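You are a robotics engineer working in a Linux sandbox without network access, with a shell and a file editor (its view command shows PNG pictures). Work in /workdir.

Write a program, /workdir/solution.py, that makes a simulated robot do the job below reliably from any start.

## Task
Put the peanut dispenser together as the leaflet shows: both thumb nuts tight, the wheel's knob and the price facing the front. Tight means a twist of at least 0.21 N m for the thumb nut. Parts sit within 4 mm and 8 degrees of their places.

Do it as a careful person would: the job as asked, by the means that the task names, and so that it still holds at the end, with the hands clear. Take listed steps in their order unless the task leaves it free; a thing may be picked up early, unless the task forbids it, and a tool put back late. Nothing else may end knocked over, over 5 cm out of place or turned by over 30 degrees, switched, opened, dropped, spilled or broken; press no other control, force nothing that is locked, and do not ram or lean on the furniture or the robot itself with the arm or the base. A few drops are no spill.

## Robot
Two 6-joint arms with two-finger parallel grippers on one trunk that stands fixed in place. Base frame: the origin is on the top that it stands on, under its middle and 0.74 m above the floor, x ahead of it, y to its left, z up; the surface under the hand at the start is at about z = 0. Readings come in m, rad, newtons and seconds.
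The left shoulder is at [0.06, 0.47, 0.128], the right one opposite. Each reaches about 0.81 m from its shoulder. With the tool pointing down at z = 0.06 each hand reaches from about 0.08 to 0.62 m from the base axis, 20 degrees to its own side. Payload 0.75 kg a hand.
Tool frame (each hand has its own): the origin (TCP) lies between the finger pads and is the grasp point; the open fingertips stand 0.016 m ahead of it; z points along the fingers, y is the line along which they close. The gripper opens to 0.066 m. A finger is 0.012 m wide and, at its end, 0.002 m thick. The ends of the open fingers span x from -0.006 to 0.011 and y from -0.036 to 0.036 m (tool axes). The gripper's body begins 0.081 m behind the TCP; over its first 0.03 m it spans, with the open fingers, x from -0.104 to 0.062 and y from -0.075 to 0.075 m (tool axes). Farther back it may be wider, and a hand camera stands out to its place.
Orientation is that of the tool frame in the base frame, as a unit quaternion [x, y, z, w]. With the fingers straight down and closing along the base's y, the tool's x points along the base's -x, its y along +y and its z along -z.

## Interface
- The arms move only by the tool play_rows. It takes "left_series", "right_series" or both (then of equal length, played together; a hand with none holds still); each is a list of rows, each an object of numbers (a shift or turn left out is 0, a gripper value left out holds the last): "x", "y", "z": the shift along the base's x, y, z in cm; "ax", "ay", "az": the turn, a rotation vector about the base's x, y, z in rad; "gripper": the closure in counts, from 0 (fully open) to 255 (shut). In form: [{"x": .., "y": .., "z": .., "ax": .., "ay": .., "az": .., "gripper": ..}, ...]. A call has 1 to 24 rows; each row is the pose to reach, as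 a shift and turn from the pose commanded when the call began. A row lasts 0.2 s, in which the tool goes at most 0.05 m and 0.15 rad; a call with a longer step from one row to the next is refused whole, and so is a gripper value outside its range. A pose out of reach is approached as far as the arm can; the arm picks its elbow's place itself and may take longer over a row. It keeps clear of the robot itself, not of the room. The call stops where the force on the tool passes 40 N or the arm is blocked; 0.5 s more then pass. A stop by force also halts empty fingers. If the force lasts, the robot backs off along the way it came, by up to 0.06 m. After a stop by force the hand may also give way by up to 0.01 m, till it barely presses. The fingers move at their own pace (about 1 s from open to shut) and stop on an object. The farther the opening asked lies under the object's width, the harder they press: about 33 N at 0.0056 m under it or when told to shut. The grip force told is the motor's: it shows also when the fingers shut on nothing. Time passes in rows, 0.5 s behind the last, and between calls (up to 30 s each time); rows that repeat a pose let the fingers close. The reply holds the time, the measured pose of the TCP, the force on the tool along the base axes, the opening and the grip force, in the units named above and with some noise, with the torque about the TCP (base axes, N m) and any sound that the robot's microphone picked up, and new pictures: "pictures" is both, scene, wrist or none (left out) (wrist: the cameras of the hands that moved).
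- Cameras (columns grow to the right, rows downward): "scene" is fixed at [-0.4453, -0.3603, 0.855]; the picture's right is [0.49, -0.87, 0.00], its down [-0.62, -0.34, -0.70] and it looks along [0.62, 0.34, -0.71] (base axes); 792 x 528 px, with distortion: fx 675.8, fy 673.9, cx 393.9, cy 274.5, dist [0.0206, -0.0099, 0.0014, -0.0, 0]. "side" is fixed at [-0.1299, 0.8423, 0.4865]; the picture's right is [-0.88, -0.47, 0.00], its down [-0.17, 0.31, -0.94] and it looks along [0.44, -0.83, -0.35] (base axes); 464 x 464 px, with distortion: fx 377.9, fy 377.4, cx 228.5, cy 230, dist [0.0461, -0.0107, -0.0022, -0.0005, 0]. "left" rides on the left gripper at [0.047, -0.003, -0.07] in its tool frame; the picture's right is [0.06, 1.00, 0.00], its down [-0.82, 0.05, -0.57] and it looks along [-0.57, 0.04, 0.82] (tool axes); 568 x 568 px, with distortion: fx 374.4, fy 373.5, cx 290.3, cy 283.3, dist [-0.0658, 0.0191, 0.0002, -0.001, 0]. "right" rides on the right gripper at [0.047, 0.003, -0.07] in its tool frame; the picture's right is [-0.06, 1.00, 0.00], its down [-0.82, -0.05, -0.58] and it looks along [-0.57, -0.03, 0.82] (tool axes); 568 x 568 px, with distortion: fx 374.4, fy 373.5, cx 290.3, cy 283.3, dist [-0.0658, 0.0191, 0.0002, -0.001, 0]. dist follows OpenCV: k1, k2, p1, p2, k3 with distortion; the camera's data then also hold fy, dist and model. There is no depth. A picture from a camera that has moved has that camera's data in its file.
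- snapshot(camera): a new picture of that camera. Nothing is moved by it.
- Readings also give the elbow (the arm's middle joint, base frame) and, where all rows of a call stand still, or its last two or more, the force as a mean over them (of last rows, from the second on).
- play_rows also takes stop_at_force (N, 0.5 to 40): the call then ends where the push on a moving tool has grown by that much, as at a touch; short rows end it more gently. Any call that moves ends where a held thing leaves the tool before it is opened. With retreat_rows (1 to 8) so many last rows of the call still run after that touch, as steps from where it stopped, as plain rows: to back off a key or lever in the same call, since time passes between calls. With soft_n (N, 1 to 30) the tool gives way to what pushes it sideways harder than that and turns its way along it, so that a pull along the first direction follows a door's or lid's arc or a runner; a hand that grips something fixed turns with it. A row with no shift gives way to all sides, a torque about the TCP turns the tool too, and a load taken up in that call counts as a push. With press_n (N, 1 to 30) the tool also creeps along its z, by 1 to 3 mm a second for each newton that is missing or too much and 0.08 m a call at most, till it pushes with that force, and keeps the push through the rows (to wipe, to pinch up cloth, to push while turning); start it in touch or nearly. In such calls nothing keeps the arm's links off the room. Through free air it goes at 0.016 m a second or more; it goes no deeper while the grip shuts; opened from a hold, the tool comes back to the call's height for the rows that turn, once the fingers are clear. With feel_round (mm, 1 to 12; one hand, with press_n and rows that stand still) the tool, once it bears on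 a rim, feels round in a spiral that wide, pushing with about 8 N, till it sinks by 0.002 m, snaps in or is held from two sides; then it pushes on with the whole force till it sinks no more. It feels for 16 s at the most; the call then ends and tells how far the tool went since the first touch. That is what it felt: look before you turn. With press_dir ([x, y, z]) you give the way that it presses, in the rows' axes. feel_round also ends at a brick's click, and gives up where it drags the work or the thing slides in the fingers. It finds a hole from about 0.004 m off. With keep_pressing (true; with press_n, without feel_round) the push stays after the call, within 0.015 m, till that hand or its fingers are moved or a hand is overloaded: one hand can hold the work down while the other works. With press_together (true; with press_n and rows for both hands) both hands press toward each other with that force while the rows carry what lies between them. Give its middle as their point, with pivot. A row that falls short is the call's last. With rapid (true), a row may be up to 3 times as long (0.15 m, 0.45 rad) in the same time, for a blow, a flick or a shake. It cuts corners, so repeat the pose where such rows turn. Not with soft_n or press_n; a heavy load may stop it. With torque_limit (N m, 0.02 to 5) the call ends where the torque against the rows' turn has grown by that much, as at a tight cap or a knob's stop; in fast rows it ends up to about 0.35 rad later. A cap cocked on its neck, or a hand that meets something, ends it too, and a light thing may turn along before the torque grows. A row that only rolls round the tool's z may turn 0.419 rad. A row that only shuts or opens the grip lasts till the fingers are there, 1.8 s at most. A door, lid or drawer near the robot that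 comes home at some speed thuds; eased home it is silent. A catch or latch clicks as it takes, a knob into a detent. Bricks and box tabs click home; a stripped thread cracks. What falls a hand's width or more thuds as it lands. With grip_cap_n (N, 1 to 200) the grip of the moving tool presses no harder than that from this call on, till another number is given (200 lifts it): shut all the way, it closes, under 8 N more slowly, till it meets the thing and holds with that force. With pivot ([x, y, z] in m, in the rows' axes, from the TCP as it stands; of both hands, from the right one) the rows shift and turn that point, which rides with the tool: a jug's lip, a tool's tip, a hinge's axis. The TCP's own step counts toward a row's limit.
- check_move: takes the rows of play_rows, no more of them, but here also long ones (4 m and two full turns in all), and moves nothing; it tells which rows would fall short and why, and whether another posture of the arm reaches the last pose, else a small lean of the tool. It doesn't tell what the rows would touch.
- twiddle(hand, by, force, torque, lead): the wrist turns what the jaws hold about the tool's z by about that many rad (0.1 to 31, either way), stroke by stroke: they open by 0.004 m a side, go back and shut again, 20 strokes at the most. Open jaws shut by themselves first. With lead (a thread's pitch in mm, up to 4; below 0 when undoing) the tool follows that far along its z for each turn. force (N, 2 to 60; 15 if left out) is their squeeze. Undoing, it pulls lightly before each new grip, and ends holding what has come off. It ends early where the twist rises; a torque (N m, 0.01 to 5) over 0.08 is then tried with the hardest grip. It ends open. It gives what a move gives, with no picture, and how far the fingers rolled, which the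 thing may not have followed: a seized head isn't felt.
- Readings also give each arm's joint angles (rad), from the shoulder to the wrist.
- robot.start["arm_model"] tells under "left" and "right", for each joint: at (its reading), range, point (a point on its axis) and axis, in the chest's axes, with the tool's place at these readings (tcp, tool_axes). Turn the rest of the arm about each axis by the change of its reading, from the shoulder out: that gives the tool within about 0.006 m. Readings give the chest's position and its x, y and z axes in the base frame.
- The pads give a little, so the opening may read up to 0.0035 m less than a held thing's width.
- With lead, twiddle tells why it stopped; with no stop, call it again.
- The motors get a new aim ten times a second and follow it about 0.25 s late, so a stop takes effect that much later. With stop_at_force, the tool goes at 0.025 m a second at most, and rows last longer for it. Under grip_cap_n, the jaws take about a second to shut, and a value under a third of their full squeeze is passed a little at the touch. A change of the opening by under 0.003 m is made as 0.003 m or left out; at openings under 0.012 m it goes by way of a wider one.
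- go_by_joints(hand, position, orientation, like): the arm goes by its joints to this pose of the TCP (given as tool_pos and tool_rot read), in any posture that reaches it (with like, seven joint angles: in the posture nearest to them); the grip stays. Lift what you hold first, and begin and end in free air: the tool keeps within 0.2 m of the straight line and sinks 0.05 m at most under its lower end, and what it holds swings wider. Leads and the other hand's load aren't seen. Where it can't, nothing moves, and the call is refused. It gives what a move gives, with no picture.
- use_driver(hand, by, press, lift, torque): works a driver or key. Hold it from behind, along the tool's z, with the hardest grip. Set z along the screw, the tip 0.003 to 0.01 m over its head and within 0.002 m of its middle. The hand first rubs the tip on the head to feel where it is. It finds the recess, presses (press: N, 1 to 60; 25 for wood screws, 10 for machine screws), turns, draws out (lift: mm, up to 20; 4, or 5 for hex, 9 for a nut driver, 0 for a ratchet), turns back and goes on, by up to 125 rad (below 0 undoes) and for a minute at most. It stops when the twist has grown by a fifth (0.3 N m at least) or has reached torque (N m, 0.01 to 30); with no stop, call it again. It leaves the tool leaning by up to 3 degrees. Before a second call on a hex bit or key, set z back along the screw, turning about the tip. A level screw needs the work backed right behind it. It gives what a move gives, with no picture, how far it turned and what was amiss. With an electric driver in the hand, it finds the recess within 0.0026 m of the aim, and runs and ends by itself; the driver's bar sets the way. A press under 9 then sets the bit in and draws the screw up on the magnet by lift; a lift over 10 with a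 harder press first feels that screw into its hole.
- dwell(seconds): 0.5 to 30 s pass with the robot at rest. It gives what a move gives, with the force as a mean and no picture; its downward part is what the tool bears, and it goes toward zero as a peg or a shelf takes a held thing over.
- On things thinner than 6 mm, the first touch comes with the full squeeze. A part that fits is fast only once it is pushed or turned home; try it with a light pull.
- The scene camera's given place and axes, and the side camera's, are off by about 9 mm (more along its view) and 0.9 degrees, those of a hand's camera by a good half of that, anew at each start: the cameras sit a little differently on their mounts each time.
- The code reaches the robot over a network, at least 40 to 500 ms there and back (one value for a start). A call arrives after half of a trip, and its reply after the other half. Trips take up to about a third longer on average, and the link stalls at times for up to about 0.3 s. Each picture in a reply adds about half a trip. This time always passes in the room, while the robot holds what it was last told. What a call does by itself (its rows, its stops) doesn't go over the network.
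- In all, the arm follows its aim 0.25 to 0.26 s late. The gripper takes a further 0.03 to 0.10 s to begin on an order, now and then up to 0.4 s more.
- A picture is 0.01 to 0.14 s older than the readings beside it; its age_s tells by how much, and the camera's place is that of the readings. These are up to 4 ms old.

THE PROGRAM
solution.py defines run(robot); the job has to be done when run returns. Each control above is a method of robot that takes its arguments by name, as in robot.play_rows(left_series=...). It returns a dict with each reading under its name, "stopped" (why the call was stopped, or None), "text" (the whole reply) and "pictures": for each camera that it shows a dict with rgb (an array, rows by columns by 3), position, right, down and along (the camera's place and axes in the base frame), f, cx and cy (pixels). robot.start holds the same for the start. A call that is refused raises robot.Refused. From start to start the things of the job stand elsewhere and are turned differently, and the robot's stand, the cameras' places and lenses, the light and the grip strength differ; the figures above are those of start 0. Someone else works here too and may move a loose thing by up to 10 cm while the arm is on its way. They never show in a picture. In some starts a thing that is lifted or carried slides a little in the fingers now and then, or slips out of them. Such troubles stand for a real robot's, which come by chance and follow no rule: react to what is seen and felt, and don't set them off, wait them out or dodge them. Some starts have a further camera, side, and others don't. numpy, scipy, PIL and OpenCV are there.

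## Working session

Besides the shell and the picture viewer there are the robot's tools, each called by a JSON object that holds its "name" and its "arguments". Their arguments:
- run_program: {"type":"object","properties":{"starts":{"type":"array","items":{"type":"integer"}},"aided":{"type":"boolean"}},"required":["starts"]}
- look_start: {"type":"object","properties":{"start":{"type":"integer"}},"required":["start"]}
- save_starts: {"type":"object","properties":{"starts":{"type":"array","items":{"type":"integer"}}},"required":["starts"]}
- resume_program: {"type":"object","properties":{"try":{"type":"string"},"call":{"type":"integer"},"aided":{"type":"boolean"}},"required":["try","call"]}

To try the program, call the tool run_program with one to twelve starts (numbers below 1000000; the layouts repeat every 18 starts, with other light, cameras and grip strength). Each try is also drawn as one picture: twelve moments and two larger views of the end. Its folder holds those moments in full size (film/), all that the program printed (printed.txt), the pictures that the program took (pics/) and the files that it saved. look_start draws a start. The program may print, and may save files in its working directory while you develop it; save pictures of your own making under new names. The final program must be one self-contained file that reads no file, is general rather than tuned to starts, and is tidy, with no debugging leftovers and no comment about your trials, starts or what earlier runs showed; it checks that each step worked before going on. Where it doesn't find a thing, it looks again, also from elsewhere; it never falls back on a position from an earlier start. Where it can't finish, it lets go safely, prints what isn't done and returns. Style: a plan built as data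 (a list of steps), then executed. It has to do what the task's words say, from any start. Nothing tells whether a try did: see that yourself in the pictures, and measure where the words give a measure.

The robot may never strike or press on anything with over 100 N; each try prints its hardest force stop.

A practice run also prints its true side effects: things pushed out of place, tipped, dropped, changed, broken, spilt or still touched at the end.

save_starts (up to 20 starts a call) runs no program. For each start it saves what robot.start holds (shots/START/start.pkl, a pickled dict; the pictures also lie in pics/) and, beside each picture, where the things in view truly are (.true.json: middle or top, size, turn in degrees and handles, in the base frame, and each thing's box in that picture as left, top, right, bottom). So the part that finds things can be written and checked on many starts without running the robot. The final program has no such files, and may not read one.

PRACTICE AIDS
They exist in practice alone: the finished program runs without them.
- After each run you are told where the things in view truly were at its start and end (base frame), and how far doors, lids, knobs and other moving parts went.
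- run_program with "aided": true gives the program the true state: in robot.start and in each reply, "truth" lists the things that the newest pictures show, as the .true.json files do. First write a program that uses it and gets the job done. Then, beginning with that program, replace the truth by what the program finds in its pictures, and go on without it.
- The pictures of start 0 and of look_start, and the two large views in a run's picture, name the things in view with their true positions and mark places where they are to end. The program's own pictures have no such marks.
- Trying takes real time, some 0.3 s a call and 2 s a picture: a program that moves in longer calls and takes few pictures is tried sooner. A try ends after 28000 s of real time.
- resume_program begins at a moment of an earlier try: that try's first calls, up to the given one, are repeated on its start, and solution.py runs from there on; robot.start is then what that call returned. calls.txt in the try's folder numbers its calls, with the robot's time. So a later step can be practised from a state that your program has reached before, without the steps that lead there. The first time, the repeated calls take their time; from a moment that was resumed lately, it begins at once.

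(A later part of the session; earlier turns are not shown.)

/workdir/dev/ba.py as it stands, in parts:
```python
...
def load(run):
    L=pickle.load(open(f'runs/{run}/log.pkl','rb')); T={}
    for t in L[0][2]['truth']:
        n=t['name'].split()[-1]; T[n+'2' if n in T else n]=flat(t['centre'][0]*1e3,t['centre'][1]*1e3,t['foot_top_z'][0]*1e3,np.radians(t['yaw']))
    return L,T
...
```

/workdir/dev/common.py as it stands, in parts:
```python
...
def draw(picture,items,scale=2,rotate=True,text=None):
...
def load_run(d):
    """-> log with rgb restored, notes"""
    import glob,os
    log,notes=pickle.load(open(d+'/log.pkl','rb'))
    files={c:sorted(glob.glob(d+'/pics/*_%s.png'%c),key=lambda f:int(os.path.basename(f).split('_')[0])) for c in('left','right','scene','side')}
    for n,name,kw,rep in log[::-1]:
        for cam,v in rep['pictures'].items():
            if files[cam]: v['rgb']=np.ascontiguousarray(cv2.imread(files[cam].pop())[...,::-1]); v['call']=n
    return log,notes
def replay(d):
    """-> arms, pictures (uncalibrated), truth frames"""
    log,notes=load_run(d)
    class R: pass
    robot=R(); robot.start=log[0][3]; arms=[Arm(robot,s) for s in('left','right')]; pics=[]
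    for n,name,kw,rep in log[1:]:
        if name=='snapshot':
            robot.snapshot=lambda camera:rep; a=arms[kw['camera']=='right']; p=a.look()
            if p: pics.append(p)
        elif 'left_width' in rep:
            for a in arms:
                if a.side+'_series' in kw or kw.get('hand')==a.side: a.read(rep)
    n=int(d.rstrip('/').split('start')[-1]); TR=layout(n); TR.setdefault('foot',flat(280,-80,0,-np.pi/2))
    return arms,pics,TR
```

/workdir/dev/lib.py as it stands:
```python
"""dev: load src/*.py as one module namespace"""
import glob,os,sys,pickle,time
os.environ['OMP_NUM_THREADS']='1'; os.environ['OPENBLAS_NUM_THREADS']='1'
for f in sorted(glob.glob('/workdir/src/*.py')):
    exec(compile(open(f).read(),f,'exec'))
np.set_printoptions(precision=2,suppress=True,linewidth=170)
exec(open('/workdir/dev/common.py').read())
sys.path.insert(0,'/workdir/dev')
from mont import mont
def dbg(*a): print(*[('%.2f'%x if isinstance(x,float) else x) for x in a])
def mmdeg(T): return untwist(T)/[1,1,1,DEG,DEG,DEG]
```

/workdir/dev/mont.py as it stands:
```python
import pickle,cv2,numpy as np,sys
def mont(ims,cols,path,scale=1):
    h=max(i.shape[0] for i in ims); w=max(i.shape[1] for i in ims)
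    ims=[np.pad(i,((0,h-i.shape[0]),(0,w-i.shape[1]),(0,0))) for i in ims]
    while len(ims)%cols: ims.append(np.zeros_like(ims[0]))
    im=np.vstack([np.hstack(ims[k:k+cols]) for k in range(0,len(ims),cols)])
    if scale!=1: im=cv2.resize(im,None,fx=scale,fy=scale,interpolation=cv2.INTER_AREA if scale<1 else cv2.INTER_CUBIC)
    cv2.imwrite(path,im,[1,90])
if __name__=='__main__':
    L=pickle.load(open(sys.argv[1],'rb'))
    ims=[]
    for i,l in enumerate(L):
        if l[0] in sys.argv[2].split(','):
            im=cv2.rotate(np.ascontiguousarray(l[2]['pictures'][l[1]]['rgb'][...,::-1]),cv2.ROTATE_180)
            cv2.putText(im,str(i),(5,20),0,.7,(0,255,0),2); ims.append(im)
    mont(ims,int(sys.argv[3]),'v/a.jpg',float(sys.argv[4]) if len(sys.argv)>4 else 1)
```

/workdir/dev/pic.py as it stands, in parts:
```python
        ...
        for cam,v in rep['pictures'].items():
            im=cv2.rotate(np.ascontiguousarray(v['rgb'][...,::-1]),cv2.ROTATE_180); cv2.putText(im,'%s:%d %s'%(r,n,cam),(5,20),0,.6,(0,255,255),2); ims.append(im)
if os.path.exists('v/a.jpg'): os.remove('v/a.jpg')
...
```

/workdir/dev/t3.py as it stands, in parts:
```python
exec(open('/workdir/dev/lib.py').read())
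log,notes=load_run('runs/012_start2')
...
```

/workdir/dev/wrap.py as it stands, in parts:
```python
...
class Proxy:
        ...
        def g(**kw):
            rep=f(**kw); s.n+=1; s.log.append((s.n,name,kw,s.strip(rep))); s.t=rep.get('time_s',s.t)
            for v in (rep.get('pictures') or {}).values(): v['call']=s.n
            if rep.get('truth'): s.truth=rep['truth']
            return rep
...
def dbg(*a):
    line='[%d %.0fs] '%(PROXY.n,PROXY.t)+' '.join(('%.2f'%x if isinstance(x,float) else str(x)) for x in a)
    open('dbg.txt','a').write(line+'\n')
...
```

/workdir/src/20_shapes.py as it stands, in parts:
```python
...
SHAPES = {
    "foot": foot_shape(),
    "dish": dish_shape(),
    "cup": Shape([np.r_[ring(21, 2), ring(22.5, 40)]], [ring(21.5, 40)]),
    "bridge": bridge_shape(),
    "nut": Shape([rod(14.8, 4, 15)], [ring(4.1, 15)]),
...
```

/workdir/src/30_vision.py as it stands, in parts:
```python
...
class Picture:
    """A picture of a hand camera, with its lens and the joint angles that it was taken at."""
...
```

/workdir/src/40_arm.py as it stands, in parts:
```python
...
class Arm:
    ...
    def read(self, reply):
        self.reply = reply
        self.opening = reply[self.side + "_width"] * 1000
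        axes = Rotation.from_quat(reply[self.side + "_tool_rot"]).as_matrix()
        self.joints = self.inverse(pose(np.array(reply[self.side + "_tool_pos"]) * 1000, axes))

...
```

{"name": "run_program", "arguments": {"starts": [22,23,24,25,27,28,29,31,32,33,34,36]}}

```text
start 22: the program ran to its end; ended at 1654 s after 1025 calls; force stops 0; side effects: none; picture: runs/018_start22/film.png
truly, at the start (base frame, m): catch dish middle [0.117, 0.173, 0.009], turned -37.0 degrees; measuring cup middle [0.157, 0.001, 0.02], turned -110.0 degrees; dispenser bridge middle [0.294, 0.191, 0.022], turned -75.0 degrees; price plate middle [0.362, 0.209, 0.03], turned -75.0 degrees; dispenser spout middle [0.172, -0.245, 0.021], turned 111.0 degrees; wheel housing middle [-0.009, -0.332, 0.025], turned 3.0 degrees; paddle wheel middle [0.314, -0.23, 0.017], turned -75.0 degrees; clear hopper middle [0.361, -0.405, 0.054], turned 71.0 degrees; hopper lid middle [0.224, -0.48, 0.017], turned -84.0 degrees; thumb nut middle [0.147, -0.083, 0.008], turned 9.0 degrees; thumb nut middle [0.142, -0.161, 0.008], turned -4.0 degrees; dispenser foot middle [0.28, -0.08, 0.054], turned -90.0 degrees; peanut case middle [0.555, -0.41, 0.065], turned -95.0 degrees; drying board middle [0.316, 0.197, 0.009], turned -75.0 degrees; dispenser leaflet middle [0.557, 0.131, 0.133], turned -96.0 degrees
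truly, at the end (base frame, m): catch dish middle [0.291, -0.082, 0.023], turned -92.0 degrees; measuring cup middle [0.289, -0.082, 0.038], turned -50.0 degrees; dispenser bridge middle [0.292, -0.081, 0.092], turned 88.0 degrees; price plate middle [0.23, -0.018, 0.038], turned -91.0 degrees; dispenser spout middle [0.292, -0.081, 0.091], turned -2.0 degrees; wheel housing middle [0.291, -0.08, 0.129], turned 88.0 degrees; paddle wheel middle [0.284, -0.081, 0.138], turned -92.0 degrees; clear hopper middle [0.292, -0.08, 0.2], turned -92.0 degrees; hopper lid middle [0.292, -0.079, 0.263], turned 88.0 degrees; thumb nut middle [0.29, -0.152, 0.103], turned -77.0 degrees; thumb nut middle [0.294, -0.012, 0.103], turned -169.0 degrees; peanut case middle [0.555, -0.41, 0.065], turned -95.0 degrees; drying board middle [0.316, 0.197, 0.009], turned -75.0 degrees

start 23: the program ran to its end; ended at 2043 s after 1071 calls; force stops 0; side effects: none; picture: runs/018_start23/film.png
truly, at the start (base frame, m): catch dish middle [0.264, 0.258, 0.009], turned 171.0 degrees; measuring cup middle [0.261, 0.13, 0.02], turned 178.0 degrees; dispenser bridge middle [0.385, 0.203, 0.022], turned -84.0 degrees; price plate middle [0.454, 0.211, 0.03], turned -84.0 degrees; dispenser spout middle [0.136, -0.289, 0.021], turned 27.0 degrees; wheel housing middle [0.455, -0.318, 0.025], turned -148.0 degrees; paddle wheel middle [0.265, -0.224, 0.017], turned 51.0 degrees; clear hopper middle [0.345, -0.412, 0.054], turned -94.0 degrees; hopper lid middle [0.495, -0.152, 0.017], turned -45.0 degrees; thumb nut middle [0.213, -0.003, 0.008], turned -2.0 degrees; thumb nut middle [0.154, -0.093, 0.008], turned 176.0 degrees; dispenser foot middle [0.33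, -0.03, 0.054], turned -90.0 degrees; drying board middle [0.407, 0.205, 0.009], turned -84.0 degrees; dispenser leaflet middle [0.605, 0.148, 0.133], turned -91.0 degrees; peanut case middle [0.605, -0.36, 0.065], turned -95.0 degrees
truly, at the end (base frame, m): catch dish middle [0.341, -0.03, 0.023], turned 90.0 degrees; measuring cup middle [0.34, -0.032, 0.038], turned 109.0 degrees; dispenser bridge middle [0.341, -0.03, 0.092], turned -90.0 degrees; price plate middle [0.454, 0.211, 0.03], turned -84.0 degrees; dispenser spout middle [0.341, -0.029, 0.091], turned -90.0 degrees; wheel housing middle [0.34, -0.029, 0.129], turned -90.0 degrees; paddle wheel middle [0.332, -0.029, 0.138], turned -90.0 degrees; clear hopper middle [0.414, -0.467, 0.028], turned 147.0 degrees; hopper lid middle [0.495, -0.152, 0.017], turned -45.0 degrees; thumb nut middle [0.34, 0.04, 0.103], turned -32.0 degrees; thumb nut middle [0.34, -0.1, 0.103], turned 77.0 degrees; peanut case middle [0.605, -0.36, 0.065], turned -95.0 degrees; drying board middle [0.407, 0.205, 0.009], turned -84.0 degrees
While trying to stand the cup in the dish: the cup is not where it was.
While trying to stand the cup in the dish: the cup is not where it was.
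While trying to set the hopper in the housing: the right arm stopped: stopped in row 19 (right hand): the held thing left the tool; the commanded pose is now the measured one.
While trying to set the hopper in the housing: the hopper is not to be seen.
While trying to set the hopper in the housing: the hopper is not to be seen.
While trying to set the hopper in the housing: the hopper is not to be seen.
While trying to set the hopper in the housing: the hopper is not to be seen.
While trying to set the hopper in the housing: the hopper is not to be seen.
FAILED Trouble('the hopper is not to be seen')

start 24: the program ran to its end; ended at 1794 s after 893 calls; force stops 0; side effects: none; picture: runs/018_start24/film.png
truly, at the start (base frame, m): catch dish middle [0.143, 0.197, 0.009], turned 43.0 degrees; measuring cup middle [0.148, 0.033, 0.02], turned 162.0 degrees; dispenser bridge middle [0.306, 0.178, 0.022], turned -87.0 degrees; price plate middle [0.376, 0.181, 0.03], turned -87.0 degrees; dispenser spout middle [0.411, -0.054, 0.021], turned -108.0 degrees; wheel housing middle [0.466, -0.212, 0.025], turned -41.0 degrees; paddle wheel middle [0.216, -0.263, 0.017], turned -177.0 degrees; clear hopper middle [0.369, -0.366, 0.054], turned -93.0 degrees; hopper lid middle [0.233, -0.441, 0.017], turned 131.0 degrees; thumb nut middle [0.164, -0.074, 0.008], turned 34.0 degrees; thumb nut middle [0.106, -0.09, 0.008], turned -132.0 degrees; drying board middle [0.328, 0.179, 0.009], turned -87.0 degrees; dispenser foot middle [0.28, -0.08, 0.054], turned -90.0 degrees; dispenser leaflet middle [0.585, 0.137, 0.133], turned -85.0 degrees; peanut case middle [0.555, -0.41, 0.065], turned -95.0 degrees
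truly, at the end (base frame, m): catch dish middle [0.29, -0.08, 0.023], turned 90.0 degrees; measuring cup middle [0.292, -0.078, 0.038], turned -169.0 degrees; dispenser bridge middle [0.29, -0.081, 0.092], turned -90.0 degrees; price plate middle [0.376, 0.181, 0.03], turned -87.0 degrees; dispenser spout middle [0.29, -0.081, 0.091], turned -90.0 degrees; wheel housing middle [0.405, -0.121, 0.028], turned -179.0 degrees; paddle wheel middle [0.216, -0.263, 0.017], turned -177.0 degrees; clear hopper middle [0.369, -0.366, 0.054], turned -93.0 degrees; hopper lid middle [0.233, -0.441, 0.017], turned 131.0 degrees; thumb nut middle [0.289, -0.151, 0.103], turned -78.0 degrees; thumb nut middle [0.29, -0.011, 0.103], turned 106.0 degrees; peanut case middle [0.555, -0.41, 0.065], turned -95.0 degrees; drying board middle [0.328, 0.179, 0.009], turned -87.0 degrees
While trying to set the dish between the foot's brackets: the dish is not where it was.
While trying to set the housing in the spout: the dispenser is not where it was.
While trying to set the housing in the spout: the housing is not where it was.
While trying to set the housing in the spout: the housing is not where it was.
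While trying to set the housing in the spout: the housing is not where it was.
While trying to set the housing in the spout: the housing is not to be seen.
While trying to set the housing in the spout: the housing is not to be seen.
FAILED Trouble('the housing is not to be seen')

start 25: the program ran to its end; ended at 1738 s after 939 calls; force stops 0; side effects: none; picture: runs/018_start25/film.png
truly, at the start (base frame, m): catch dish middle [0.133, 0.092, 0.009], turned -10.0 degrees; measuring cup middle [0.224, -0.201, 0.02], turned -163.0 degrees; dispenser bridge middle [0.33, 0.195, 0.022], turned -93.0 degrees; price plate middle [0.4, 0.192, 0.03], turned -93.0 degrees; dispenser spout middle [0.198, -0.28, 0.021], turned 98.0 degrees; wheel housing middle [0.472, -0.418, 0.025], turned -84.0 degrees; paddle wheel middle [0.382, -0.188, 0.017], turned -75.0 degrees; clear hopper middle [0.491, -0.159, 0.054], turned -106.0 degrees; hopper lid middle [0.37, -0.328, 0.017], turned 70.0 degrees; thumb nut middle [0.18, 0.004, 0.008], turned -20.0 degrees; thumb nut middle [0.201, -0.092, 0.008], turned -107.0 degrees; dispenser foot middle [0.33, -0.03, 0.054], turned -90.0 degrees; drying board middle [0.352, 0.194, 0.009], turned -93.0 degrees; dispenser leaflet middle [0.571, 0.193, 0.133], turned -85.0 degrees; peanut case middle [0.605, -0.36, 0.065], turned -95.0 degrees
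truly, at the end (base frame, m): catch dish middle [0.339, -0.029, 0.023], turned -90.0 degrees; measuring cup middle [0.34, -0.03, 0.038], turned -138.0 degrees; dispenser bridge middle [0.34, -0.03, 0.092], turned -91.0 degrees; price plate middle [0.277, 0.032, 0.038], turned -90.0 degrees; dispenser spout middle [0.34, -0.03, 0.091], turned -1.0 degrees; wheel housing middle [0.341, -0.029, 0.129], turned -91.0 degrees; paddle wheel middle [0.334, -0.029, 0.138], turned -91.0 degrees; clear hopper middle [0.341, -0.029, 0.2], turned -91.0 degrees; hopper lid middle [0.342, -0.029, 0.263], turned -91.0 degrees; thumb nut middle [0.34, 0.04, 0.103], turned 17.0 degrees; thumb nut middle [0.34, -0.1, 0.103], turned 144.0 degrees; drying board middle [0.351, 0.194, 0.009], turned -93.0 degrees; peanut case middle [0.605, -0.36, 0.065], turned -95.0 degrees
While trying to lay the bridge on the posts: the bridge does not sit right.

start 27: the program ran to its end; ended at 1679 s after 978 calls; force stops 0; side effects: nut housing is still touched; picture: runs/018_start27/film.png
truly, at the start (base frame, m): catch dish middle [0.125, 0.131, 0.009], turned 166.0 degrees; measuring cup middle [0.235, 0.13, 0.02], turned 118.0 degrees; dispenser bridge middle [0.411, 0.249, 0.022], turned -88.0 degrees; price plate middle [0.481, 0.251, 0.03], turned -88.0 degrees; dispenser spout middle [0.205, -0.26, 0.021], turned -170.0 degrees; wheel housing middle [0.476, -0.019, 0.025], turned -18.0 degrees; paddle wheel middle [0.334, -0.205, 0.017], turned -100.0 degrees; clear hopper middle [0.457, -0.307, 0.054], turned -110.0 degrees; hopper lid middle [0.21, -0.38, 0.017], turned -152.0 degrees; thumb nut middle [0.318, 0.142, 0.008], turned -159.0 degrees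; thumb nut middle [0.19, 0.011, 0.008], turned 17.0 degrees; dispenser foot middle [0.33, -0.03, 0.054], turned -90.0 degrees; drying board middle [0.433, 0.25, 0.009], turned -88.0 degrees; peanut case middle [0.605, -0.36, 0.065], turned -95.0 degrees
truly, at the end (base frame, m): catch dish middle [0.34, -0.029, 0.023], turned 90.0 degrees; measuring cup middle [0.341, -0.028, 0.038], turned 59.0 degrees; dispenser bridge middle [0.34, -0.03, 0.092], turned 90.0 degrees; price plate middle [0.481, 0.251, 0.03], turned -88.0 degrees; dispenser spout middle [0.34, -0.03, 0.091], turned 90.0 degrees; wheel housing middle [0.339, -0.029, 0.141], turned -90.0 degrees; paddle wheel middle [0.334, -0.205, 0.017], turned -100.0 degrees; clear hopper middle [0.457, -0.307, 0.054], turned -110.0 degrees; hopper lid middle [0.21, -0.38, 0.017], turned -152.0 degrees; thumb nut middle [0.34, -0.1, 0.103], turned 178.0 degrees; thumb nut middle [0.339, 0.04, 0.103], turned 38.0 degrees; dispenser foot middle [0.33, -0.03, 0.054], turned -90.0 degrees; drying board middle [0.433, 0.25, 0.009], turned -88.0 degrees; dispenser leaflet middle [0.663, 0.257, 0.133], turned -87.0 degrees; peanut case middle [0.605, -0.36, 0.065], turned -95.0 degrees
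While trying to tighten the left thumb nut: the nut is not where it was.
While trying to set the housing in the spout: the dispenser is not where it was.
While trying to set the housing in the spout: the dispenser is not where it was.
While trying to set the housing in the spout: the dispenser is not where it was.
While trying to set the housing in the spout: the dispenser is not where it was.
While trying to set the housing in the spout: the dispenser is not where it was.
While trying to set the housing in the spout: the dispenser is not where it was.
FAILED Trouble('the dispenser is not where it was')

start 28: the program ran to its end; ended at 1924 s after 1021 calls; force stops 0; side effects: none; picture: runs/018_start28/film.png
truly, at the start (base frame, m): catch dish middle [0.149, 0.176, 0.009], turned 69.0 degrees; measuring cup middle [0.489, -0.054, 0.02], turned -59.0 degrees; dispenser bridge middle [0.32, 0.195, 0.022], turned -90.0 degrees; price plate middle [0.39, 0.195, 0.03], turned -90.0 degrees; dispenser spout middle [0.488, -0.144, 0.021], turned 135.0 degrees; wheel housing middle [0.193, -0.318, 0.025], turned 135.0 degrees; paddle wheel middle [0.218, -0.187, 0.017], turned -128.0 degrees; clear hopper middle [0.41, -0.33, 0.054], turned 96.0 degrees; hopper lid middle [0.308, -0.348, 0.017], turned -88.0 degrees; thumb nut middle [0.193, -0.008, 0.008], turned 19.0 degrees; thumb nut middle [0.208, -0.083, 0.008], turned 67.0 degrees; dispenser foot middle [0.33, -0.03, 0.054], turned -90.0 degrees; drying board middle [0.343, 0.195, 0.009], turned -90.0 degrees; dispenser leaflet middle [0.539, 0.226, 0.133], turned -93.0 degrees; peanut case middle [0.605, -0.36, 0.065], turned -95.0 degrees
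truly, at the end (base frame, m): catch dish middle [0.34, -0.029, 0.023], turned 90.0 degrees; measuring cup middle [0.34, -0.03, 0.038], turned -30.0 degrees; dispenser bridge middle [0.34, -0.031, 0.092], turned -89.0 degrees; price plate middle [0.276, 0.032, 0.038], turned -90.0 degrees; dispenser spout middle [0.34, -0.03, 0.091], turned -180.0 degrees; wheel housing middle [0.341, -0.03, 0.129], turned -90.0 degrees; paddle wheel middle [0.333, -0.029, 0.138], turned -90.0 degrees; clear hopper middle [0.341, -0.029, 0.2], turned -90.0 degrees; hopper lid middle [0.342, -0.029, 0.263], turned 90.0 degrees; thumb nut middle [0.34, 0.04, 0.103], turned 38.0 degrees; thumb nut middle [0.34, -0.1, 0.103], turned -35.0 degrees; drying board middle [0.343, 0.195, 0.009], turned -90.0 degrees; dispenser leaflet middle [0.539, 0.226, 0.133], turned -93.0 degrees; peanut case middle [0.605, -0.36, 0.065], turned -95.0 degrees
While trying to lay the wheel in the notches, knob to the front: the wheel does not sit right.

start 29: the program ran to its end; ended at 1697 s after 1066 calls; force stops 0; side effects: none; picture: runs/018_start29/film.png
truly, at the start (base frame, m): catch dish middle [0.181, 0.202, 0.009], turned -45.0 degrees; measuring cup middle [0.455, 0.133, 0.02], turned -84.0 degrees; dispenser bridge middle [0.324, 0.168, 0.022], turned -90.0 degrees; price plate middle [0.394, 0.168, 0.03], turned -90.0 degrees; dispenser spout middle [0.544, -0.247, 0.021], turned -95.0 degrees; wheel housing middle [0.202, -0.27, 0.025], turned 159.0 degrees; paddle wheel middle [0.372, -0.234, 0.017], turned -88.0 degrees; clear hopper middle [0.439, -0.489, 0.054], turned -59.0 degrees; hopper lid middle [0.304, -0.447, 0.017], turned -104.0 degrees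; thumb nut middle [0.142, -0.063, 0.008], turned 70.0 degrees; thumb nut middle [0.168, -0.115, 0.008], turned -177.0 degrees; dispenser foot middle [0.33, -0.08, 0.054], turned -90.0 degrees; drying board middle [0.347, 0.168, 0.009], turned -90.0 degrees; dispenser leaflet middle [0.617, 0.175, 0.133], turned -90.0 degrees; peanut case middle [0.605, -0.41, 0.065], turned -95.0 degrees
truly, at the end (base frame, m): catch dish middle [0.34, -0.08, 0.023], turned 90.0 degrees; measuring cup middle [0.338, -0.08, 0.038], turned -171.0 degrees; dispenser bridge middle [0.339, -0.08, 0.092], turned -90.0 degrees; price plate middle [0.276, -0.019, 0.038], turned -90.0 degrees; dispenser spout middle [0.339, -0.079, 0.091], turned -90.0 degrees; wheel housing middle [0.339, -0.079, 0.129], turned -89.0 degrees; paddle wheel middle [0.331, -0.08, 0.138], turned -89.0 degrees; clear hopper middle [0.339, -0.078, 0.2], turned 91.0 degrees; hopper lid middle [0.339, -0.078, 0.263], turned 91.0 degrees; thumb nut middle [0.34, -0.15, 0.103], turned -47.0 degrees; thumb nut middle [0.339, -0.01, 0.103], turned 12.0 degrees; peanut case middle [0.605, -0.41, 0.065], turned -95.0 degrees; drying board middle [0.344, 0.168, 0.009], turned -90.0 degrees

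start 31: the program ran to its end; ended at 2487 s after 1359 calls; force stops 0; side effects: none; picture: runs/018_start31/film.png
truly, at the start (base frame, m): catch dish middle [0.24, 0.3, 0.009], turned -135.0 degrees; measuring cup middle [0.132, 0.101, 0.02], turned -96.0 degrees; dispenser bridge middle [0.424, 0.333, 0.022], turned -92.0 degrees; price plate middle [0.494, 0.33, 0.03], turned -92.0 degrees; dispenser spout middle [0.265, -0.121, 0.021], turned -100.0 degrees; wheel housing middle [0.152, -0.294, 0.025], turned 3.0 degrees; paddle wheel middle [0.414, -0.101, 0.017], turned -58.0 degrees; clear hopper middle [0.438, -0.267, 0.054], turned -48.0 degrees; hopper lid middle [0.32, -0.346, 0.017], turned -80.0 degrees; thumb nut middle [0.202, 0.091, 0.008], turned -70.0 degrees; thumb nut middle [0.173, 0.001, 0.008], turned -1.0 degrees; dispenser foot middle [0.33, 0.07, 0.054], turned -90.0 degrees; drying board middle [0.447, 0.332, 0.009], turned -92.0 degrees; dispenser leaflet middle [0.664, 0.39, 0.133], turned -85.0 degrees; peanut case middle [0.605, -0.26, 0.065], turned -95.0 degrees
truly, at the end (base frame, m): catch dish middle [0.341, 0.068, 0.023], turned -90.0 degrees; measuring cup middle [0.341, 0.067, 0.038], turned 84.0 degrees; dispenser bridge middle [0.339, 0.068, 0.092], turned -89.0 degrees; price plate middle [0.275, 0.13, 0.038], turned -89.0 degrees; dispenser spout middle [0.34, 0.069, 0.091], turned 90.0 degrees; wheel housing middle [0.341, 0.02, 0.138], turned 82.0 degrees; paddle wheel middle [0.298, -0.181, 0.017], turned -18.0 degrees; clear hopper middle [0.312, -0.291, 0.054], turned -90.0 degrees; hopper lid middle [0.355, -0.479, 0.017], turned -63.0 degrees; thumb nut middle [0.339, 0.139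, 0.103], turned -164.0 degrees; thumb nut middle [0.34, -0.001, 0.103], turned 14.0 degrees; drying board middle [0.445, 0.332, 0.009], turned -93.0 degrees
While trying to lay the bridge on the posts: the bridge does not sit right.
While trying to lay the bridge on the posts: the bridge does not sit right.
While trying to lay the wheel in the notches, knob to the front: the fingers do not get round the wheel.
While trying to stand the price plate in its slot, price to the front: the plate does not sit right.
While trying to stand the price plate in its slot, price to the front: the fingers do not get round the plate.

start 32: the program ran to its end; ended at 1714 s after 1060 calls; force stops 0; side effects: none; picture: runs/018_start32/film.png
truly, at the start (base frame, m): catch dish middle [0.154, 0.18, 0.009], turned 49.0 degrees; measuring cup middle [0.104, 0.016, 0.02], turned -97.0 degrees; dispenser bridge middle [0.296, 0.16, 0.022], turned -85.0 degrees; price plate middle [0.365, 0.166, 0.03], turned -85.0 degrees; dispenser spout middle [0.01, -0.132, 0.021], turned 104.0 degrees; wheel housing middle [-0.015, -0.331, 0.025], turned 143.0 degrees; paddle wheel middle [0.301, -0.239, 0.017], turned -70.0 degrees; clear hopper middle [0.242, -0.343, 0.054], turned 167.0 degrees; hopper lid middle [0.317, -0.473, 0.017], turned 50.0 degrees; thumb nut middle [0.151, -0.086, 0.008], turned -10.0 degrees; thumb nut middle [0.16, -0.165, 0.008], turned 20.0 degrees; peanut case middle [0.555, -0.41, 0.065], turned -95.0 degrees; dispenser leaflet middle [0.539, 0.256, 0.133], turned -87.0 degrees; drying board middle [0.318, 0.162, 0.009], turned -85.0 degrees
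truly, at the end (base frame, m): catch dish middle [0.291, -0.08, 0.023], turned 90.0 degrees; measuring cup middle [0.291, -0.078, 0.038], turned -67.0 degrees; dispenser bridge middle [0.29, -0.079, 0.092], turned -90.0 degrees; price plate middle [0.226, -0.018, 0.038], turned -90.0 degrees; dispenser spout middle [0.291, -0.079, 0.091], turned 0.0 degrees; wheel housing middle [0.291, -0.078, 0.129], turned -90.0 degrees; paddle wheel middle [0.284, -0.078, 0.138], turned -90.0 degrees; clear hopper middle [0.292, -0.078, 0.2], turned -90.0 degrees; hopper lid middle [0.292, -0.078, 0.263], turned -90.0 degrees; thumb nut middle [0.29, -0.15, 0.103], turned -125.0 degrees; thumb nut middle [0.29, -0.01, 0.103], turned -180.0 degrees; peanut case middle [0.555, -0.41, 0.065], turned -95.0 degrees; dispenser leaflet middle [0.539, 0.256, 0.133], turned -87.0 degrees; drying board middle [0.315, 0.162, 0.009], turned -85.0 degrees
While trying to lay the bridge on the posts: the bridge does not sit right.

start 33: the program ran to its end; ended at 2081 s after 1280 calls; force stops 0; side effects: none; picture: runs/018_start33/film.png
truly, at the start (base frame, m): catch dish middle [0.131, 0.113, 0.009], turned 166.0 degrees; measuring cup middle [0.455, -0.119, 0.02], turned -162.0 degrees; dispenser bridge middle [0.309, 0.198, 0.022], turned -80.0 degrees; price plate middle [0.378, 0.209, 0.03], turned -80.0 degrees; dispenser spout middle [0.163, -0.122, 0.021], turned -78.0 degrees; wheel housing middle [0.063, -0.286, 0.025], turned 63.0 degrees; paddle wheel middle [0.288, -0.229, 0.017], turned 124.0 degrees; clear hopper middle [0.436, -0.246, 0.054], turned -133.0 degrees; hopper lid middle [0.319, -0.459, 0.017], turned -92.0 degrees; thumb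 nut middle [0.2, -0.002, 0.008], turned -99.0 degrees; thumb nut middle [0.149, -0.027, 0.008], turned 15.0 degrees; dispenser foot middle [0.33, -0.03, 0.054], turned -90.0 degrees; drying board middle [0.331, 0.201, 0.009], turned -80.0 degrees; peanut case middle [0.605, -0.36, 0.065], turned -95.0 degrees; dispenser leaflet middle [0.611, 0.237, 0.133], turned -93.0 degrees
truly, at the end (base frame, m): catch dish middle [0.341, -0.029, 0.023], turned -90.0 degrees; measuring cup middle [0.341, -0.027, 0.038], turned -160.0 degrees; dispenser bridge middle [0.341, -0.029, 0.092], turned -90.0 degrees; price plate middle [0.276, 0.032, 0.038], turned -90.0 degrees; dispenser spout middle [0.341, -0.029, 0.091], turned -180.0 degrees; wheel housing middle [0.342, -0.028, 0.129], turned 90.0 degrees; paddle wheel middle [0.334, -0.029, 0.138], turned -90.0 degrees; clear hopper middle [0.342, -0.028, 0.2], turned -90.0 degrees; hopper lid middle [0.343, -0.028, 0.263], turned 90.0 degrees; thumb nut middle [0.34, 0.04, 0.103], turned -76.0 degrees; thumb nut middle [0.34, -0.1, 0.103], turned -78.0 degrees; drying board middle [0.329, 0.202, 0.009], turned -80.0 degrees; peanut case middle [0.605, -0.36, 0.065], turned -95.0 degrees
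While trying to lay the bridge on the posts: the bridge does not sit right.
While trying to hang the spout in the bridge: the spout is not where it was.

start 34: the program ran to its end; ended at 1489 s after 860 calls; force stops 0; side effects: none; picture: runs/018_start34/film.png
truly, at the start (base frame, m): catch dish middle [0.098, 0.092, 0.009], turned 171.0 degrees; measuring cup middle [0.151, -0.298, 0.02], turned 48.0 degrees; dispenser bridge middle [0.278, 0.2, 0.022], turned -61.0 degrees; price plate middle [0.339, 0.234, 0.03], turned -61.0 degrees; dispenser spout middle [0.436, -0.191, 0.021], turned -26.0 degrees; wheel housing middle [0.207, -0.377, 0.025], turned 86.0 degrees; paddle wheel middle [0.141, -0.191, 0.017], turned -75.0 degrees; clear hopper middle [0.388, -0.35, 0.054], turned -100.0 degrees; hopper lid middle [0.363, -0.519, 0.017], turned -74.0 degrees; thumb nut middle [0.135, 0.002, 0.008], turned -100.0 degrees; thumb nut middle [0.124, -0.116, 0.008], turned 90.0 degrees; drying board middle [0.297, 0.211, 0.009], turned -61.0 degrees; dispenser leaflet middle [0.56, 0.186, 0.133], turned -102.0 degrees; peanut case middle [0.555, -0.41, 0.065], turned -95.0 degrees
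truly, at the end (base frame, m): catch dish middle [0.29, -0.08, 0.023], turned 90.0 degrees; measuring cup middle [0.291, -0.079, 0.038], turned -45.0 degrees; dispenser bridge middle [0.289, -0.08, 0.092], turned 90.0 degrees; price plate middle [0.339, 0.234, 0.03], turned -61.0 degrees; dispenser spout middle [0.29, -0.079, 0.091], turned 180.0 degrees; wheel housing middle [0.29, -0.079, 0.129], turned -90.0 degrees; paddle wheel middle [0.283, -0.079, 0.138], turned -90.0 degrees; clear hopper middle [0.29, -0.079, 0.2], turned 90.0 degrees; hopper lid middle [0.363, -0.519, 0.017], turned -74.0 degrees; thumb nut middle [0.29, -0.15, 0.103], turned 133.0 degrees; thumb nut middle [0.29, -0.01, 0.103], turned -76.0 degrees; dispenser foot middle [0.28, -0.08, 0.054], turned -90.0 degrees; drying board middle [0.297, 0.211, 0.009], turned -61.0 degrees; dispenser leaflet middle [0.56, 0.186, 0.133], turned -102.0 degrees
While trying to lay the bridge on the posts: the bridge does not sit right.
While trying to set the hopper in the housing: the hopper does not sit right.
While trying to set the hopper in the housing: the dispenser is not where it was.
While trying to set the hopper in the housing: the dispenser is not where it was.
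While trying to set the hopper in the housing: the dispenser is not where it was.
While trying to set the hopper in the housing: the dispenser is not where it was.
While trying to set the hopper in the housing: the dispenser is not where it was.
FAILED Trouble('the dispenser is not where it was')

start 36: the program ran to its end; ended at 1481 s after 724 calls; force stops 0; side effects: none; picture: runs/018_start36/film.png
truly, at the start (base frame, m): catch dish middle [0.112, 0.116, 0.009], turned -136.0 degrees; measuring cup middle [0.151, -0.255, 0.02], turned 17.0 degrees; dispenser bridge middle [0.286, 0.174, 0.022], turned -92.0 degrees; price plate middle [0.356, 0.171, 0.03], turned -92.0 degrees; dispenser spout middle [0.509, -0.112, 0.021], turned 99.0 degrees; wheel housing middle [0.038, -0.282, 0.025], turned -108.0 degrees; paddle wheel middle [0.297, -0.225, 0.017], turned 101.0 degrees; clear hopper middle [0.386, -0.381, 0.054], turned 68.0 degrees; hopper lid middle [0.213, -0.414, 0.017], turned -53.0 degrees; thumb nut middle [0.119, -0.015, 0.008], turned 30.0 degrees; thumb nut middle [0.138, -0.18, 0.008], turned 104.0 degrees; dispenser foot middle [0.28, -0.08, 0.054], turned -90.0 degrees; drying board middle [0.308, 0.173, 0.009], turned -92.0 degrees; peanut case middle [0.555, -0.41, 0.065], turned -95.0 degrees; dispenser leaflet middle [0.553, 0.233, 0.133], turned -109.0 degrees
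truly, at the end (base frame, m): catch dish middle [0.289, -0.081, 0.023], turned -90.0 degrees; measuring cup middle [0.289, -0.079, 0.038], turned -69.0 degrees; dispenser bridge middle [0.289, -0.081, 0.092], turned -90.0 degrees; price plate middle [0.356, 0.171, 0.03], turned -92.0 degrees; dispenser spout middle [0.509, -0.112, 0.021], turned 99.0 degrees; wheel housing middle [0.038, -0.282, 0.025], turned -108.0 degrees; paddle wheel middle [0.297, -0.225, 0.017], turned 101.0 degrees; clear hopper middle [0.386, -0.381, 0.054], turned 68.0 degrees; hopper lid middle [0.213, -0.414, 0.017], turned -53.0 degrees; thumb nut middle [0.29, -0.01, 0.103], turned -24.0 degrees; thumb nut middle [0.29, -0.15, 0.103], turned -68.0 degrees; dispenser foot middle [0.28, -0.08, 0.054], turned -90.0 degrees; peanut case middle [0.555, -0.41, 0.065], turned -95.0 degrees; drying board middle [0.308, 0.173, 0.009], turned -92.0 degrees; dispenser leaflet middle [0.553, 0.233, 0.133], turned -109.0 degrees
While trying to tighten the right thumb nut: the nut is not where it was.
While trying to hang the spout in the bridge: the spout is not where it was.
While trying to hang the spout in the bridge: the spout is not where it was.
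While trying to hang the spout in the bridge: the spout is not where it was.
While trying to hang the spout in the bridge: the spout is not where it was.
While trying to hang the spout in the bridge: the spout is not where it was.
While trying to hang the spout in the bridge: the spout is not where it was.
FAILED Trouble('the spout is not where it was')
```

```bash
cd /workdir; awk 'NR%6==0' /tmp/mem.txt | head -20; cat > dev/g.sh <<'E'
#!/bin/bash
# g.sh run_start from to [pattern]
d=$(ls -d /workdir/runs/${1/_/_start}); awk -F'[][ ]' -v a=$2 -v b=$3 '$2>=a && $2<=b' $d/dbg.txt | grep -E "${4:-.}" | grep -vE "${5:-poise|lower|candidate|anchor|^\[[0-9 s]*\] foot}" | cut -c1-150
E
chmod +x dev/g.sh; for s in 23 24 27 34 36 31; do echo == $s; grep -E "TROUBLE" runs/018_start$s/dbg.txt | cut -c1-100 | head -7; done
```

```text
18:40:28 2411 25 1.04
18:52:28 2443 25 0.53
19:04:28 1787 17 0.41
19:16:29 498 3 0.11
== 23
[181 343s] TROUBLE the cup is not where it was
[201 398s] TROUBLE the cup is not where it was
[834 1551s] TROUBLE the right arm stopped: stopped in row 19 (right hand): the held thing left the t
[883 1650s] TROUBLE the hopper is not to be seen
[930 1749s] TROUBLE the hopper is not to be seen
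[977 1847s] TROUBLE the hopper is not to be seen
[1024 1945s] TROUBLE the hopper is not to be seen
== 24
[113 262s] TROUBLE the dish is not where it was
[743 1454s] TROUBLE the dispenser is not where it was
[764 1498s] TROUBLE the housing is not where it was
[781 1540s] TROUBLE the housing is not where it was
[797 1580s] TROUBLE the housing is not where it was
[846 1689s] TROUBLE the housing is not to be seen
[893 1794s] TROUBLE the housing is not to be seen
== 27
[258 420s] TROUBLE the nut is not where it was
[734 1252s] TROUBLE the dispenser is not where it was
[785 1338s] TROUBLE the dispenser is not where it was
[830 1419s] TROUBLE the dispenser is not where it was
[877 1502s] TROUBLE the dispenser is not where it was
[923 1585s] TROUBLE the dispenser is not where it was
[978 1679s] TROUBLE the dispenser is not where it was
== 34
[221 377s] TROUBLE the bridge does not sit right
[825 1437s] TROUBLE the hopper does not sit right
[832 1448s] TROUBLE the dispenser is not where it was
[839 1458s] TROUBLE the dispenser is not where it was
[846 1468s] TROUBLE the dispenser is not where it was
[853 1478s] TROUBLE the dispenser is not where it was
[860 1489s] TROUBLE the dispenser is not where it was
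== 36
[408 795s] TROUBLE the nut is not where it was
[607 1204s] TROUBLE the spout is not where it was
[631 1260s] TROUBLE the spout is not where it was
[657 1319s] TROUBLE the spout is not where it was
[680 1374s] TROUBLE the spout is not where it was
[702 1427s] TROUBLE the spout is not where it was
[724 1481s] TROUBLE the spout is not where it was
== 31
[233 418s] TROUBLE the bridge does not sit right
[301 515s] TROUBLE the bridge does not sit right
[949 1751s] TROUBLE the fingers do not get round the wheel
[1279 2334s] TROUBLE the plate does not sit right
[1298 2376s] TROUBLE the fingers do not get round the plate
```

```bash
cd /workdir && dev/g.sh 018_24 700 800; echo; dev/g.sh 018_27 700 790; echo; dev/g.sh 018_36 598 632
```

```text
[701 1385s] ATTEMPT spout [0. 0.] [ 1.12 -0.47  0.28] -0.22 q2 1.61
[705 1389s]    in hand 0.55 694 [ 0.   -0.01 -0.01  0.01 -0.    0.02]
[705 1389s]    track 0.77 540 [-0.12 -0.28  0.04 -0.01  0.03  0.02]
[705 1389s]    host 0.95 72 [ 0.04 -0.06 -0.05  0.    0.   -0.06]
[705 1389s] aim spout
[705 1389s]    at [-0.16  0.43  1.64  0.16 -0.28 -0.06]
[712 1400s]    track 0.86 474 [ 0.06  0.5  -0.05 -0.08  0.07 -0.03]
[712 1400s] placed spout 0.65 0.28 -0.51 [ 0.16  0.35 -0.8   0.19 -0.4  -0.2 ]
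[712 1400s] CHECKPOINT 6 call 712 real 1645s cpu 59s
[712 1400s] FETCH housing housing right tilt 0 [0.27] None
[715 1408s] take housing 0.72 [ 0.69  1.05  0.96  0.11  0.29 -0.1 ]
[718 1411s] take housing 0.66 [ 0.03 -0.25  0.19 -0.07 -0.07 -0.01]
[730 1429s] gripped 55.30 25.90 [ 2.39 -0.    0.2 ]
[736 1443s]    in hand 0.49 776 [ 0.22 -0.02 -0.7   0.18  0.36  0.37]
[736 1443s]    track 0.64 780 [ 0.01 -0.65 -0.13 -0.14 -0.08 -0.14]
[736 1443s]    host 0.41 127 [ 0.83  1.18 -0.01 -0.01  0.   -0.27]
[736 1443s] aim housing
[736 1443s]    at [20.14 36.61 29.69  1.75 -0.44 -4.1 ]
[743 1454s]    in hand 0.07 778 [-1.13  0.03 -0.32  0.17 -0.43 -0.46]
[743 1454s]    track 0.13 512 [-0.04  0.41  0.69  0.01  0.04  0.09]
[743 1454s] TROUBLE the dispenser is not where it was
[753 1482s]    in hand 0.07 776 [-1.37 -0.09  0.89  0.1  -0.37 -0.48]
[764 1498s] take housing 0.18 [ 3.65  4.62  0.08  0.15 -0.03  1.  ]
[764 1498s] TROUBLE the housing is not where it was
[777 1529s] found housing 0.64 [ 372.27 -478.27   87.3 ]
[777 1529s] FETCH housing housing right tilt 0 [0.75] None
[781 1540s] take housing 0.01 [-0.2   0.65 -0.21  0.   -0.06 -0.7 ]
[781 1540s] TROUBLE the housing is not where it was
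[793 1566s] found housing 0.55 [ 410.17 -116.23   90.16]
[793 1566s] FETCH housing housing right tilt 10 [0.25] None
[797 1580s] take housing 0.17 [-4.23 -4.44  1.09 -0.06 -0.24  0.79]
[797 1580s] TROUBLE the housing is not where it was

[712 1223s] gripped 55.10 32.40 [-0.76  0.   -1.8 ]
[719 1235s]    in hand 0.58 487 [-0.63  0.02 -0.63  0.32 -0.33 -0.87]
[719 1235s]    track 0.52 514 [-0.46  2.22 -0.36  0.41  0.16  0.07]
[719 1235s]    host 0.66 146 [ 0.03 -0.11  0.04 -0.04  0.01 -0.11]
[719 1235s] aim housing
[719 1235s]    at [ 2.99 -0.81 18.24 -0.58 -2.69  1.01]
[722 1238s]    in hand 0.58 487 [-0.   -0.02  0.    0.02 -0.01 -0.04]
[722 1238s]    track 0.50 514 [-0.2   0.02  0.26  0.03  0.02 -0.14]
[722 1238s]    host 0.65 141 [-0.03 -0.03  0.04  0.02  0.01  0.06]
[722 1238s] aim housing
[722 1238s]    at [-1.26  1.1  12.89  0.1   0.32 -0.32]
[729 1248s] ATTEMPT housing [0. 0.] [ 0.12 -0.86  1.24] -3.26 q2 1.31
[734 1252s]    in hand 0.56 484 [ 0.05  0.01 -0.14 -0.01  0.63  0.16]
[734 1252s]    track 0.41 548 [ 0.07  0.13  0.28 -0.24  0.05 -0.03]
[734 1252s] TROUBLE the dispenser is not where it was
[742 1268s]    in hand 0.56 487 [-0.11  0.01  0.09 -0.28 -0.17  0.03]
[755 1284s] take housing 0.64 [ 0.17 -1.07  1.01  0.08  0.14 -0.07]
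[755 1284s] FETCH housing housing right tilt 30 [1.14, 1.58] None
[758 1292s] take housing 0.76 [ 0.68 -0.75  0.05  0.21  0.06  0.06]
[762 1297s] take housing 0.65 [0.04 0.53 0.36 0.08 0.05 0.  ]
[771 1308s] gripped 55.10 32.90 [-0.67 -0.   -0.16]
[780 1332s]    in hand 0.52 849 [1.75 0.09 4.28 0.34 6.52 0.59]
[780 1332s]    track 0.46 699 [-0.17 -0.62 -0.8   0.    0.4   0.1 ]
[780 1332s]    host 0.43 418 [ 0.32  0.12 -0.06 -0.    0.02  0.23]
[780 1332s] aim housing
[780 1332s]    at [ 0.5   5.92 23.91  6.57 -0.01 -0.53]
[785 1338s]    in hand 0.52 852 [-0.29 -0.06  1.58  0.1  -0.21 -0.19]
[785 1338s]    track 0.43 693 [ 0.2  -0.64 -0.78 -0.16 -0.12 -0.21]
[785 1338s] TROUBLE the dispenser is not where it was

[607 1204s] take spout 0.43 [-0.66  0.81 -1.02  0.13  0.14 -0.04]
[607 1204s] TROUBLE the spout is not where it was
[621 1238s] found spout 0.64 [ 510.93 -113.78    8.65]
[621 1238s] FETCH spout spout right tilt 10 [0.84] None
[625 1252s] take spout 0.53 [-0.84 -0.28 -1.74 -0.38  0.02  0.41]
[631 1260s] take spout 0.43 [-0.03  0.41  0.29  0.3  -0.13 -0.18]
[631 1260s] TROUBLE the spout is not where it was
```

```bash
cd /workdir && cat > dev/show.py <<'E'
exec(open('/workdir/dev/lib.py').read())
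# show.py run:call,call ... [-c cols] [-s scale]: pictures with the noted outlines
args=sys.argv[1:]; cols=3; sc=0.67
if '-c' in args: i=args.index('-c'); cols=int(args[i+1]); del args[i:i+2]
if '-s' in args: i=args.index('-s'); sc=float(args[i+1]); del args[i:i+2]
class A: joints=None
ims=[]
for a in args:
    r,calls=a.split(':'); d=glob.glob('/workdir/runs/'+r.replace('_','_start'))[0]
    log,notes=pickle.load(open(d+'/log.pkl','rb')); snaps=[l for l in log if l[1]=='snapshot']
    if '-' in calls: lo,hi=map(int,calls.split('-')); sel=[l for l in snaps if lo<=l[0]<=hi]
    else: sel=[[l for l in snaps if l[0]<=int(c)][-1] for c in calls.split(',')]
    for n,_,kw,rep in sel:
        p=Picture(picture_data(d,log,n),A); ns=[x for x in notes if x[1]==n]
        its=[(SHAPES[k],f) for k,f in ns[-1][4]] if ns else []
        ims.append(draw(p,[(s,f,[o for o in its if o[1] is not f]) for s,f in its],1.5,True,'%s:%d %s'%(r,n,'%s %s'%(ns[-1][0],ns[-1][4][0][0]) if ns else '')))
if os.path.exists('v/a.jpg'): os.remove('v/a.jpg')
mont(ims,cols,'v/a.jpg',sc); print(len(ims))
E
cat >> dev/common.py <<'E'
def picture_data(d,log,n):
    """the picture of call n, read from the run's folder"""
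    import glob,os
    cam=next(iter([l for l in log if l[0]==n][0][3]['pictures']))
    calls=[l[0] for l in log if cam in l[3]['pictures']]
    files=sorted(glob.glob(d+'/pics/*_%s.png'%cam),key=lambda f:int(os.path.basename(f).split('_')[0]))
    v=dict([l for l in log if l[0]==n][0][3]['pictures'][cam]); v['call']=n
    v['rgb']=np.ascontiguousarray(cv2.imread(files[len(files)-len(calls)+calls.index(n)])[...,::-1]); return v
E
python dev/show.py 018_24:736,743 018_27:722,734,785 018_36:631; awk -F'[][ ]' '$2>=730 && $2<=743' runs/018_start24/dbg.txt | cut -c1-190; python - <<'E'
import pickle,numpy as np
np.set_printoptions(precision=3,suppress=True,linewidth=170)
log,_=pickle.load(open('/workdir/runs/018_start24/log.pkl','rb'))
for n,name,kw,rep in log[729:746]:
    if 'right_width' in rep: print(n,name,len(kw.get('right_series',[])),rep['right_tool_pos'],rep['right_width'],rep['right_contact_force'],rep['stopped'],[l for l in rep['text'].splitlines() if 'sound' in l or 'hear' in l or 'thud' in l])
E
```

```text
6
[730 1429s] gripped 55.30 25.90 [ 2.39 -0.    0.2 ]
[736 1443s]    in hand 0.49 776 [ 0.22 -0.02 -0.7   0.18  0.36  0.37]
[736 1443s]    track 0.64 780 [ 0.01 -0.65 -0.13 -0.14 -0.08 -0.14]
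[736 1443s]    host 0.41 127 [ 0.83  1.18 -0.01 -0.01  0.   -0.27]
[736 1443s] aim housing
[736 1443s]    at [20.14 36.61 29.69  1.75 -0.44 -4.1 ]
[736 1443s]       poise [34.25  0.   16.54  0.05] 15.69 [ 75.13  -6.26  61.66  30.53 -53.84   0.  ] [ 30.    -2.77 -13.35  -1.06   6.06  15.66] [12.    4.64  7.39  3.26  7.31  8.37]
[737 1446s]       poise [28.01  0.    6.17  0.55] 15.38 [61.51 17.64 23.   45.1   0.    0.  ] [30.   11.2   4.13 30.    4.69 15.66] [12.    2.4  15.   15.    8.23  8.37]
[738 1448s]       poise [-24.13  -0.    -4.21  -0.09] -13.24 [-52.8  -19.37 -15.71 -44.17   0.    -0.  ] [-12.01  -3.86  -9.06  -0.67   4.69  15.66] [1.2  2.4  6.21 1.5  8.23 8.37]
[739 1450s]       poise [ 4.7  -0.    0.75 -0.21] -7.57 [ 10.31 -18.43   0.     0.     0.    -0.  ] [  0.2  -16.21  -5.47  -2.82   4.69  15.66] [ 1.2  10.63  3.82  2.93  8.23  8.37]
[740 1451s]       poise [ 1.94 -0.    1.36 -0.08] -3.11 [  4.28 -10.13   5.06   0.     0.    -0.  ] [  0.93 -24.88  -5.47  -2.82   4.69  15.66] [ 1.69 16.41  3.82  2.93  8.23  8.37]
[741 1453s]       poise [ 0.21  0.    1.23 -0.13] 3.22 [ 0.    4.05  4.6   0.    0.   -0.  ] [  1.48 -22.64  -2.41  -2.82   4.69  15.66] [ 2.05 14.92  5.85  2.93  8.23  8.37]
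[742 1454s]       poise [-0.27  0.    0.51 -0.17] -0.54 [-0.   -2.43  0.    0.    0.   -0.  ] [  1.48 -22.08  -4.36  -2.82   4.69  15.66] [ 2.05 15.29  4.56  2.93  8.23  8.37]
[743 1454s]    in hand 0.07 778 [-1.13  0.03 -0.32  0.17 -0.43 -0.46]
[743 1454s]    track 0.13 512 [-0.04  0.41  0.69  0.01  0.04  0.09]
[743 1454s] TROUBLE the dispenser is not where it was
729 play_rows 3 [0.4695, -0.2111, 0.0432] 0.0661 [1.2, 1.0, 2.9] None []
730 play_rows 4 [0.4696, -0.2112, 0.043] 0.0553 [-3.8, -1.6, 3.3] None []
731 play_rows 3 [0.468, -0.2139, 0.0526] 0.0553 [1.0, 0.3, -6.5] None []
732 play_rows 5 [0.4699, -0.2121, 0.0891] 0.0553 [1.0, 1.2, -5.9] None []
733 play_rows 2 [0.4699, -0.2117, 0.1301] 0.0553 [11.0, 6.6, 0.9] None []
734 play_rows 24 [0.3506, -0.1162, 0.1497] 0.0553 [2.9, 4.9, -3.8] None []
735 play_rows 14 [0.3239, -0.1065, 0.1747] 0.0553 [12.0, -2.5, 6.5] None []
737 play_rows 6 [0.322, -0.1035, 0.174] 0.0553 [18.9, 0.0, 20.1] None []
738 play_rows 6 [0.259, -0.0751, 0.1458] 0.0553 [0.3, 3.4, 6.5] None []
739 play_rows 5 [0.2935, -0.0891, 0.1515] 0.0553 [-2.1, -1.6, -5.4] None []
740 play_rows 3 [0.2913, -0.0871, 0.1559] 0.0553 [1.1, 3.5, -3.8] None []
741 play_rows 3 [0.2896, -0.0867, 0.1621] 0.0553 [4.7, 8.2, -0.6] None []
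742 play_rows 3 [0.2888, -0.0869, 0.1584] 0.0553 [0.4, -0.4, 1.4] None []
744 play_rows 2 [0.2886, -0.0881, 0.1567] 0.0553 [4.7, 10.3, 2.2] None []
745 play_rows 3 [0.2864, -0.0918, 0.1685] 0.0553 [0.9, 1.4, -6.2] None []
```

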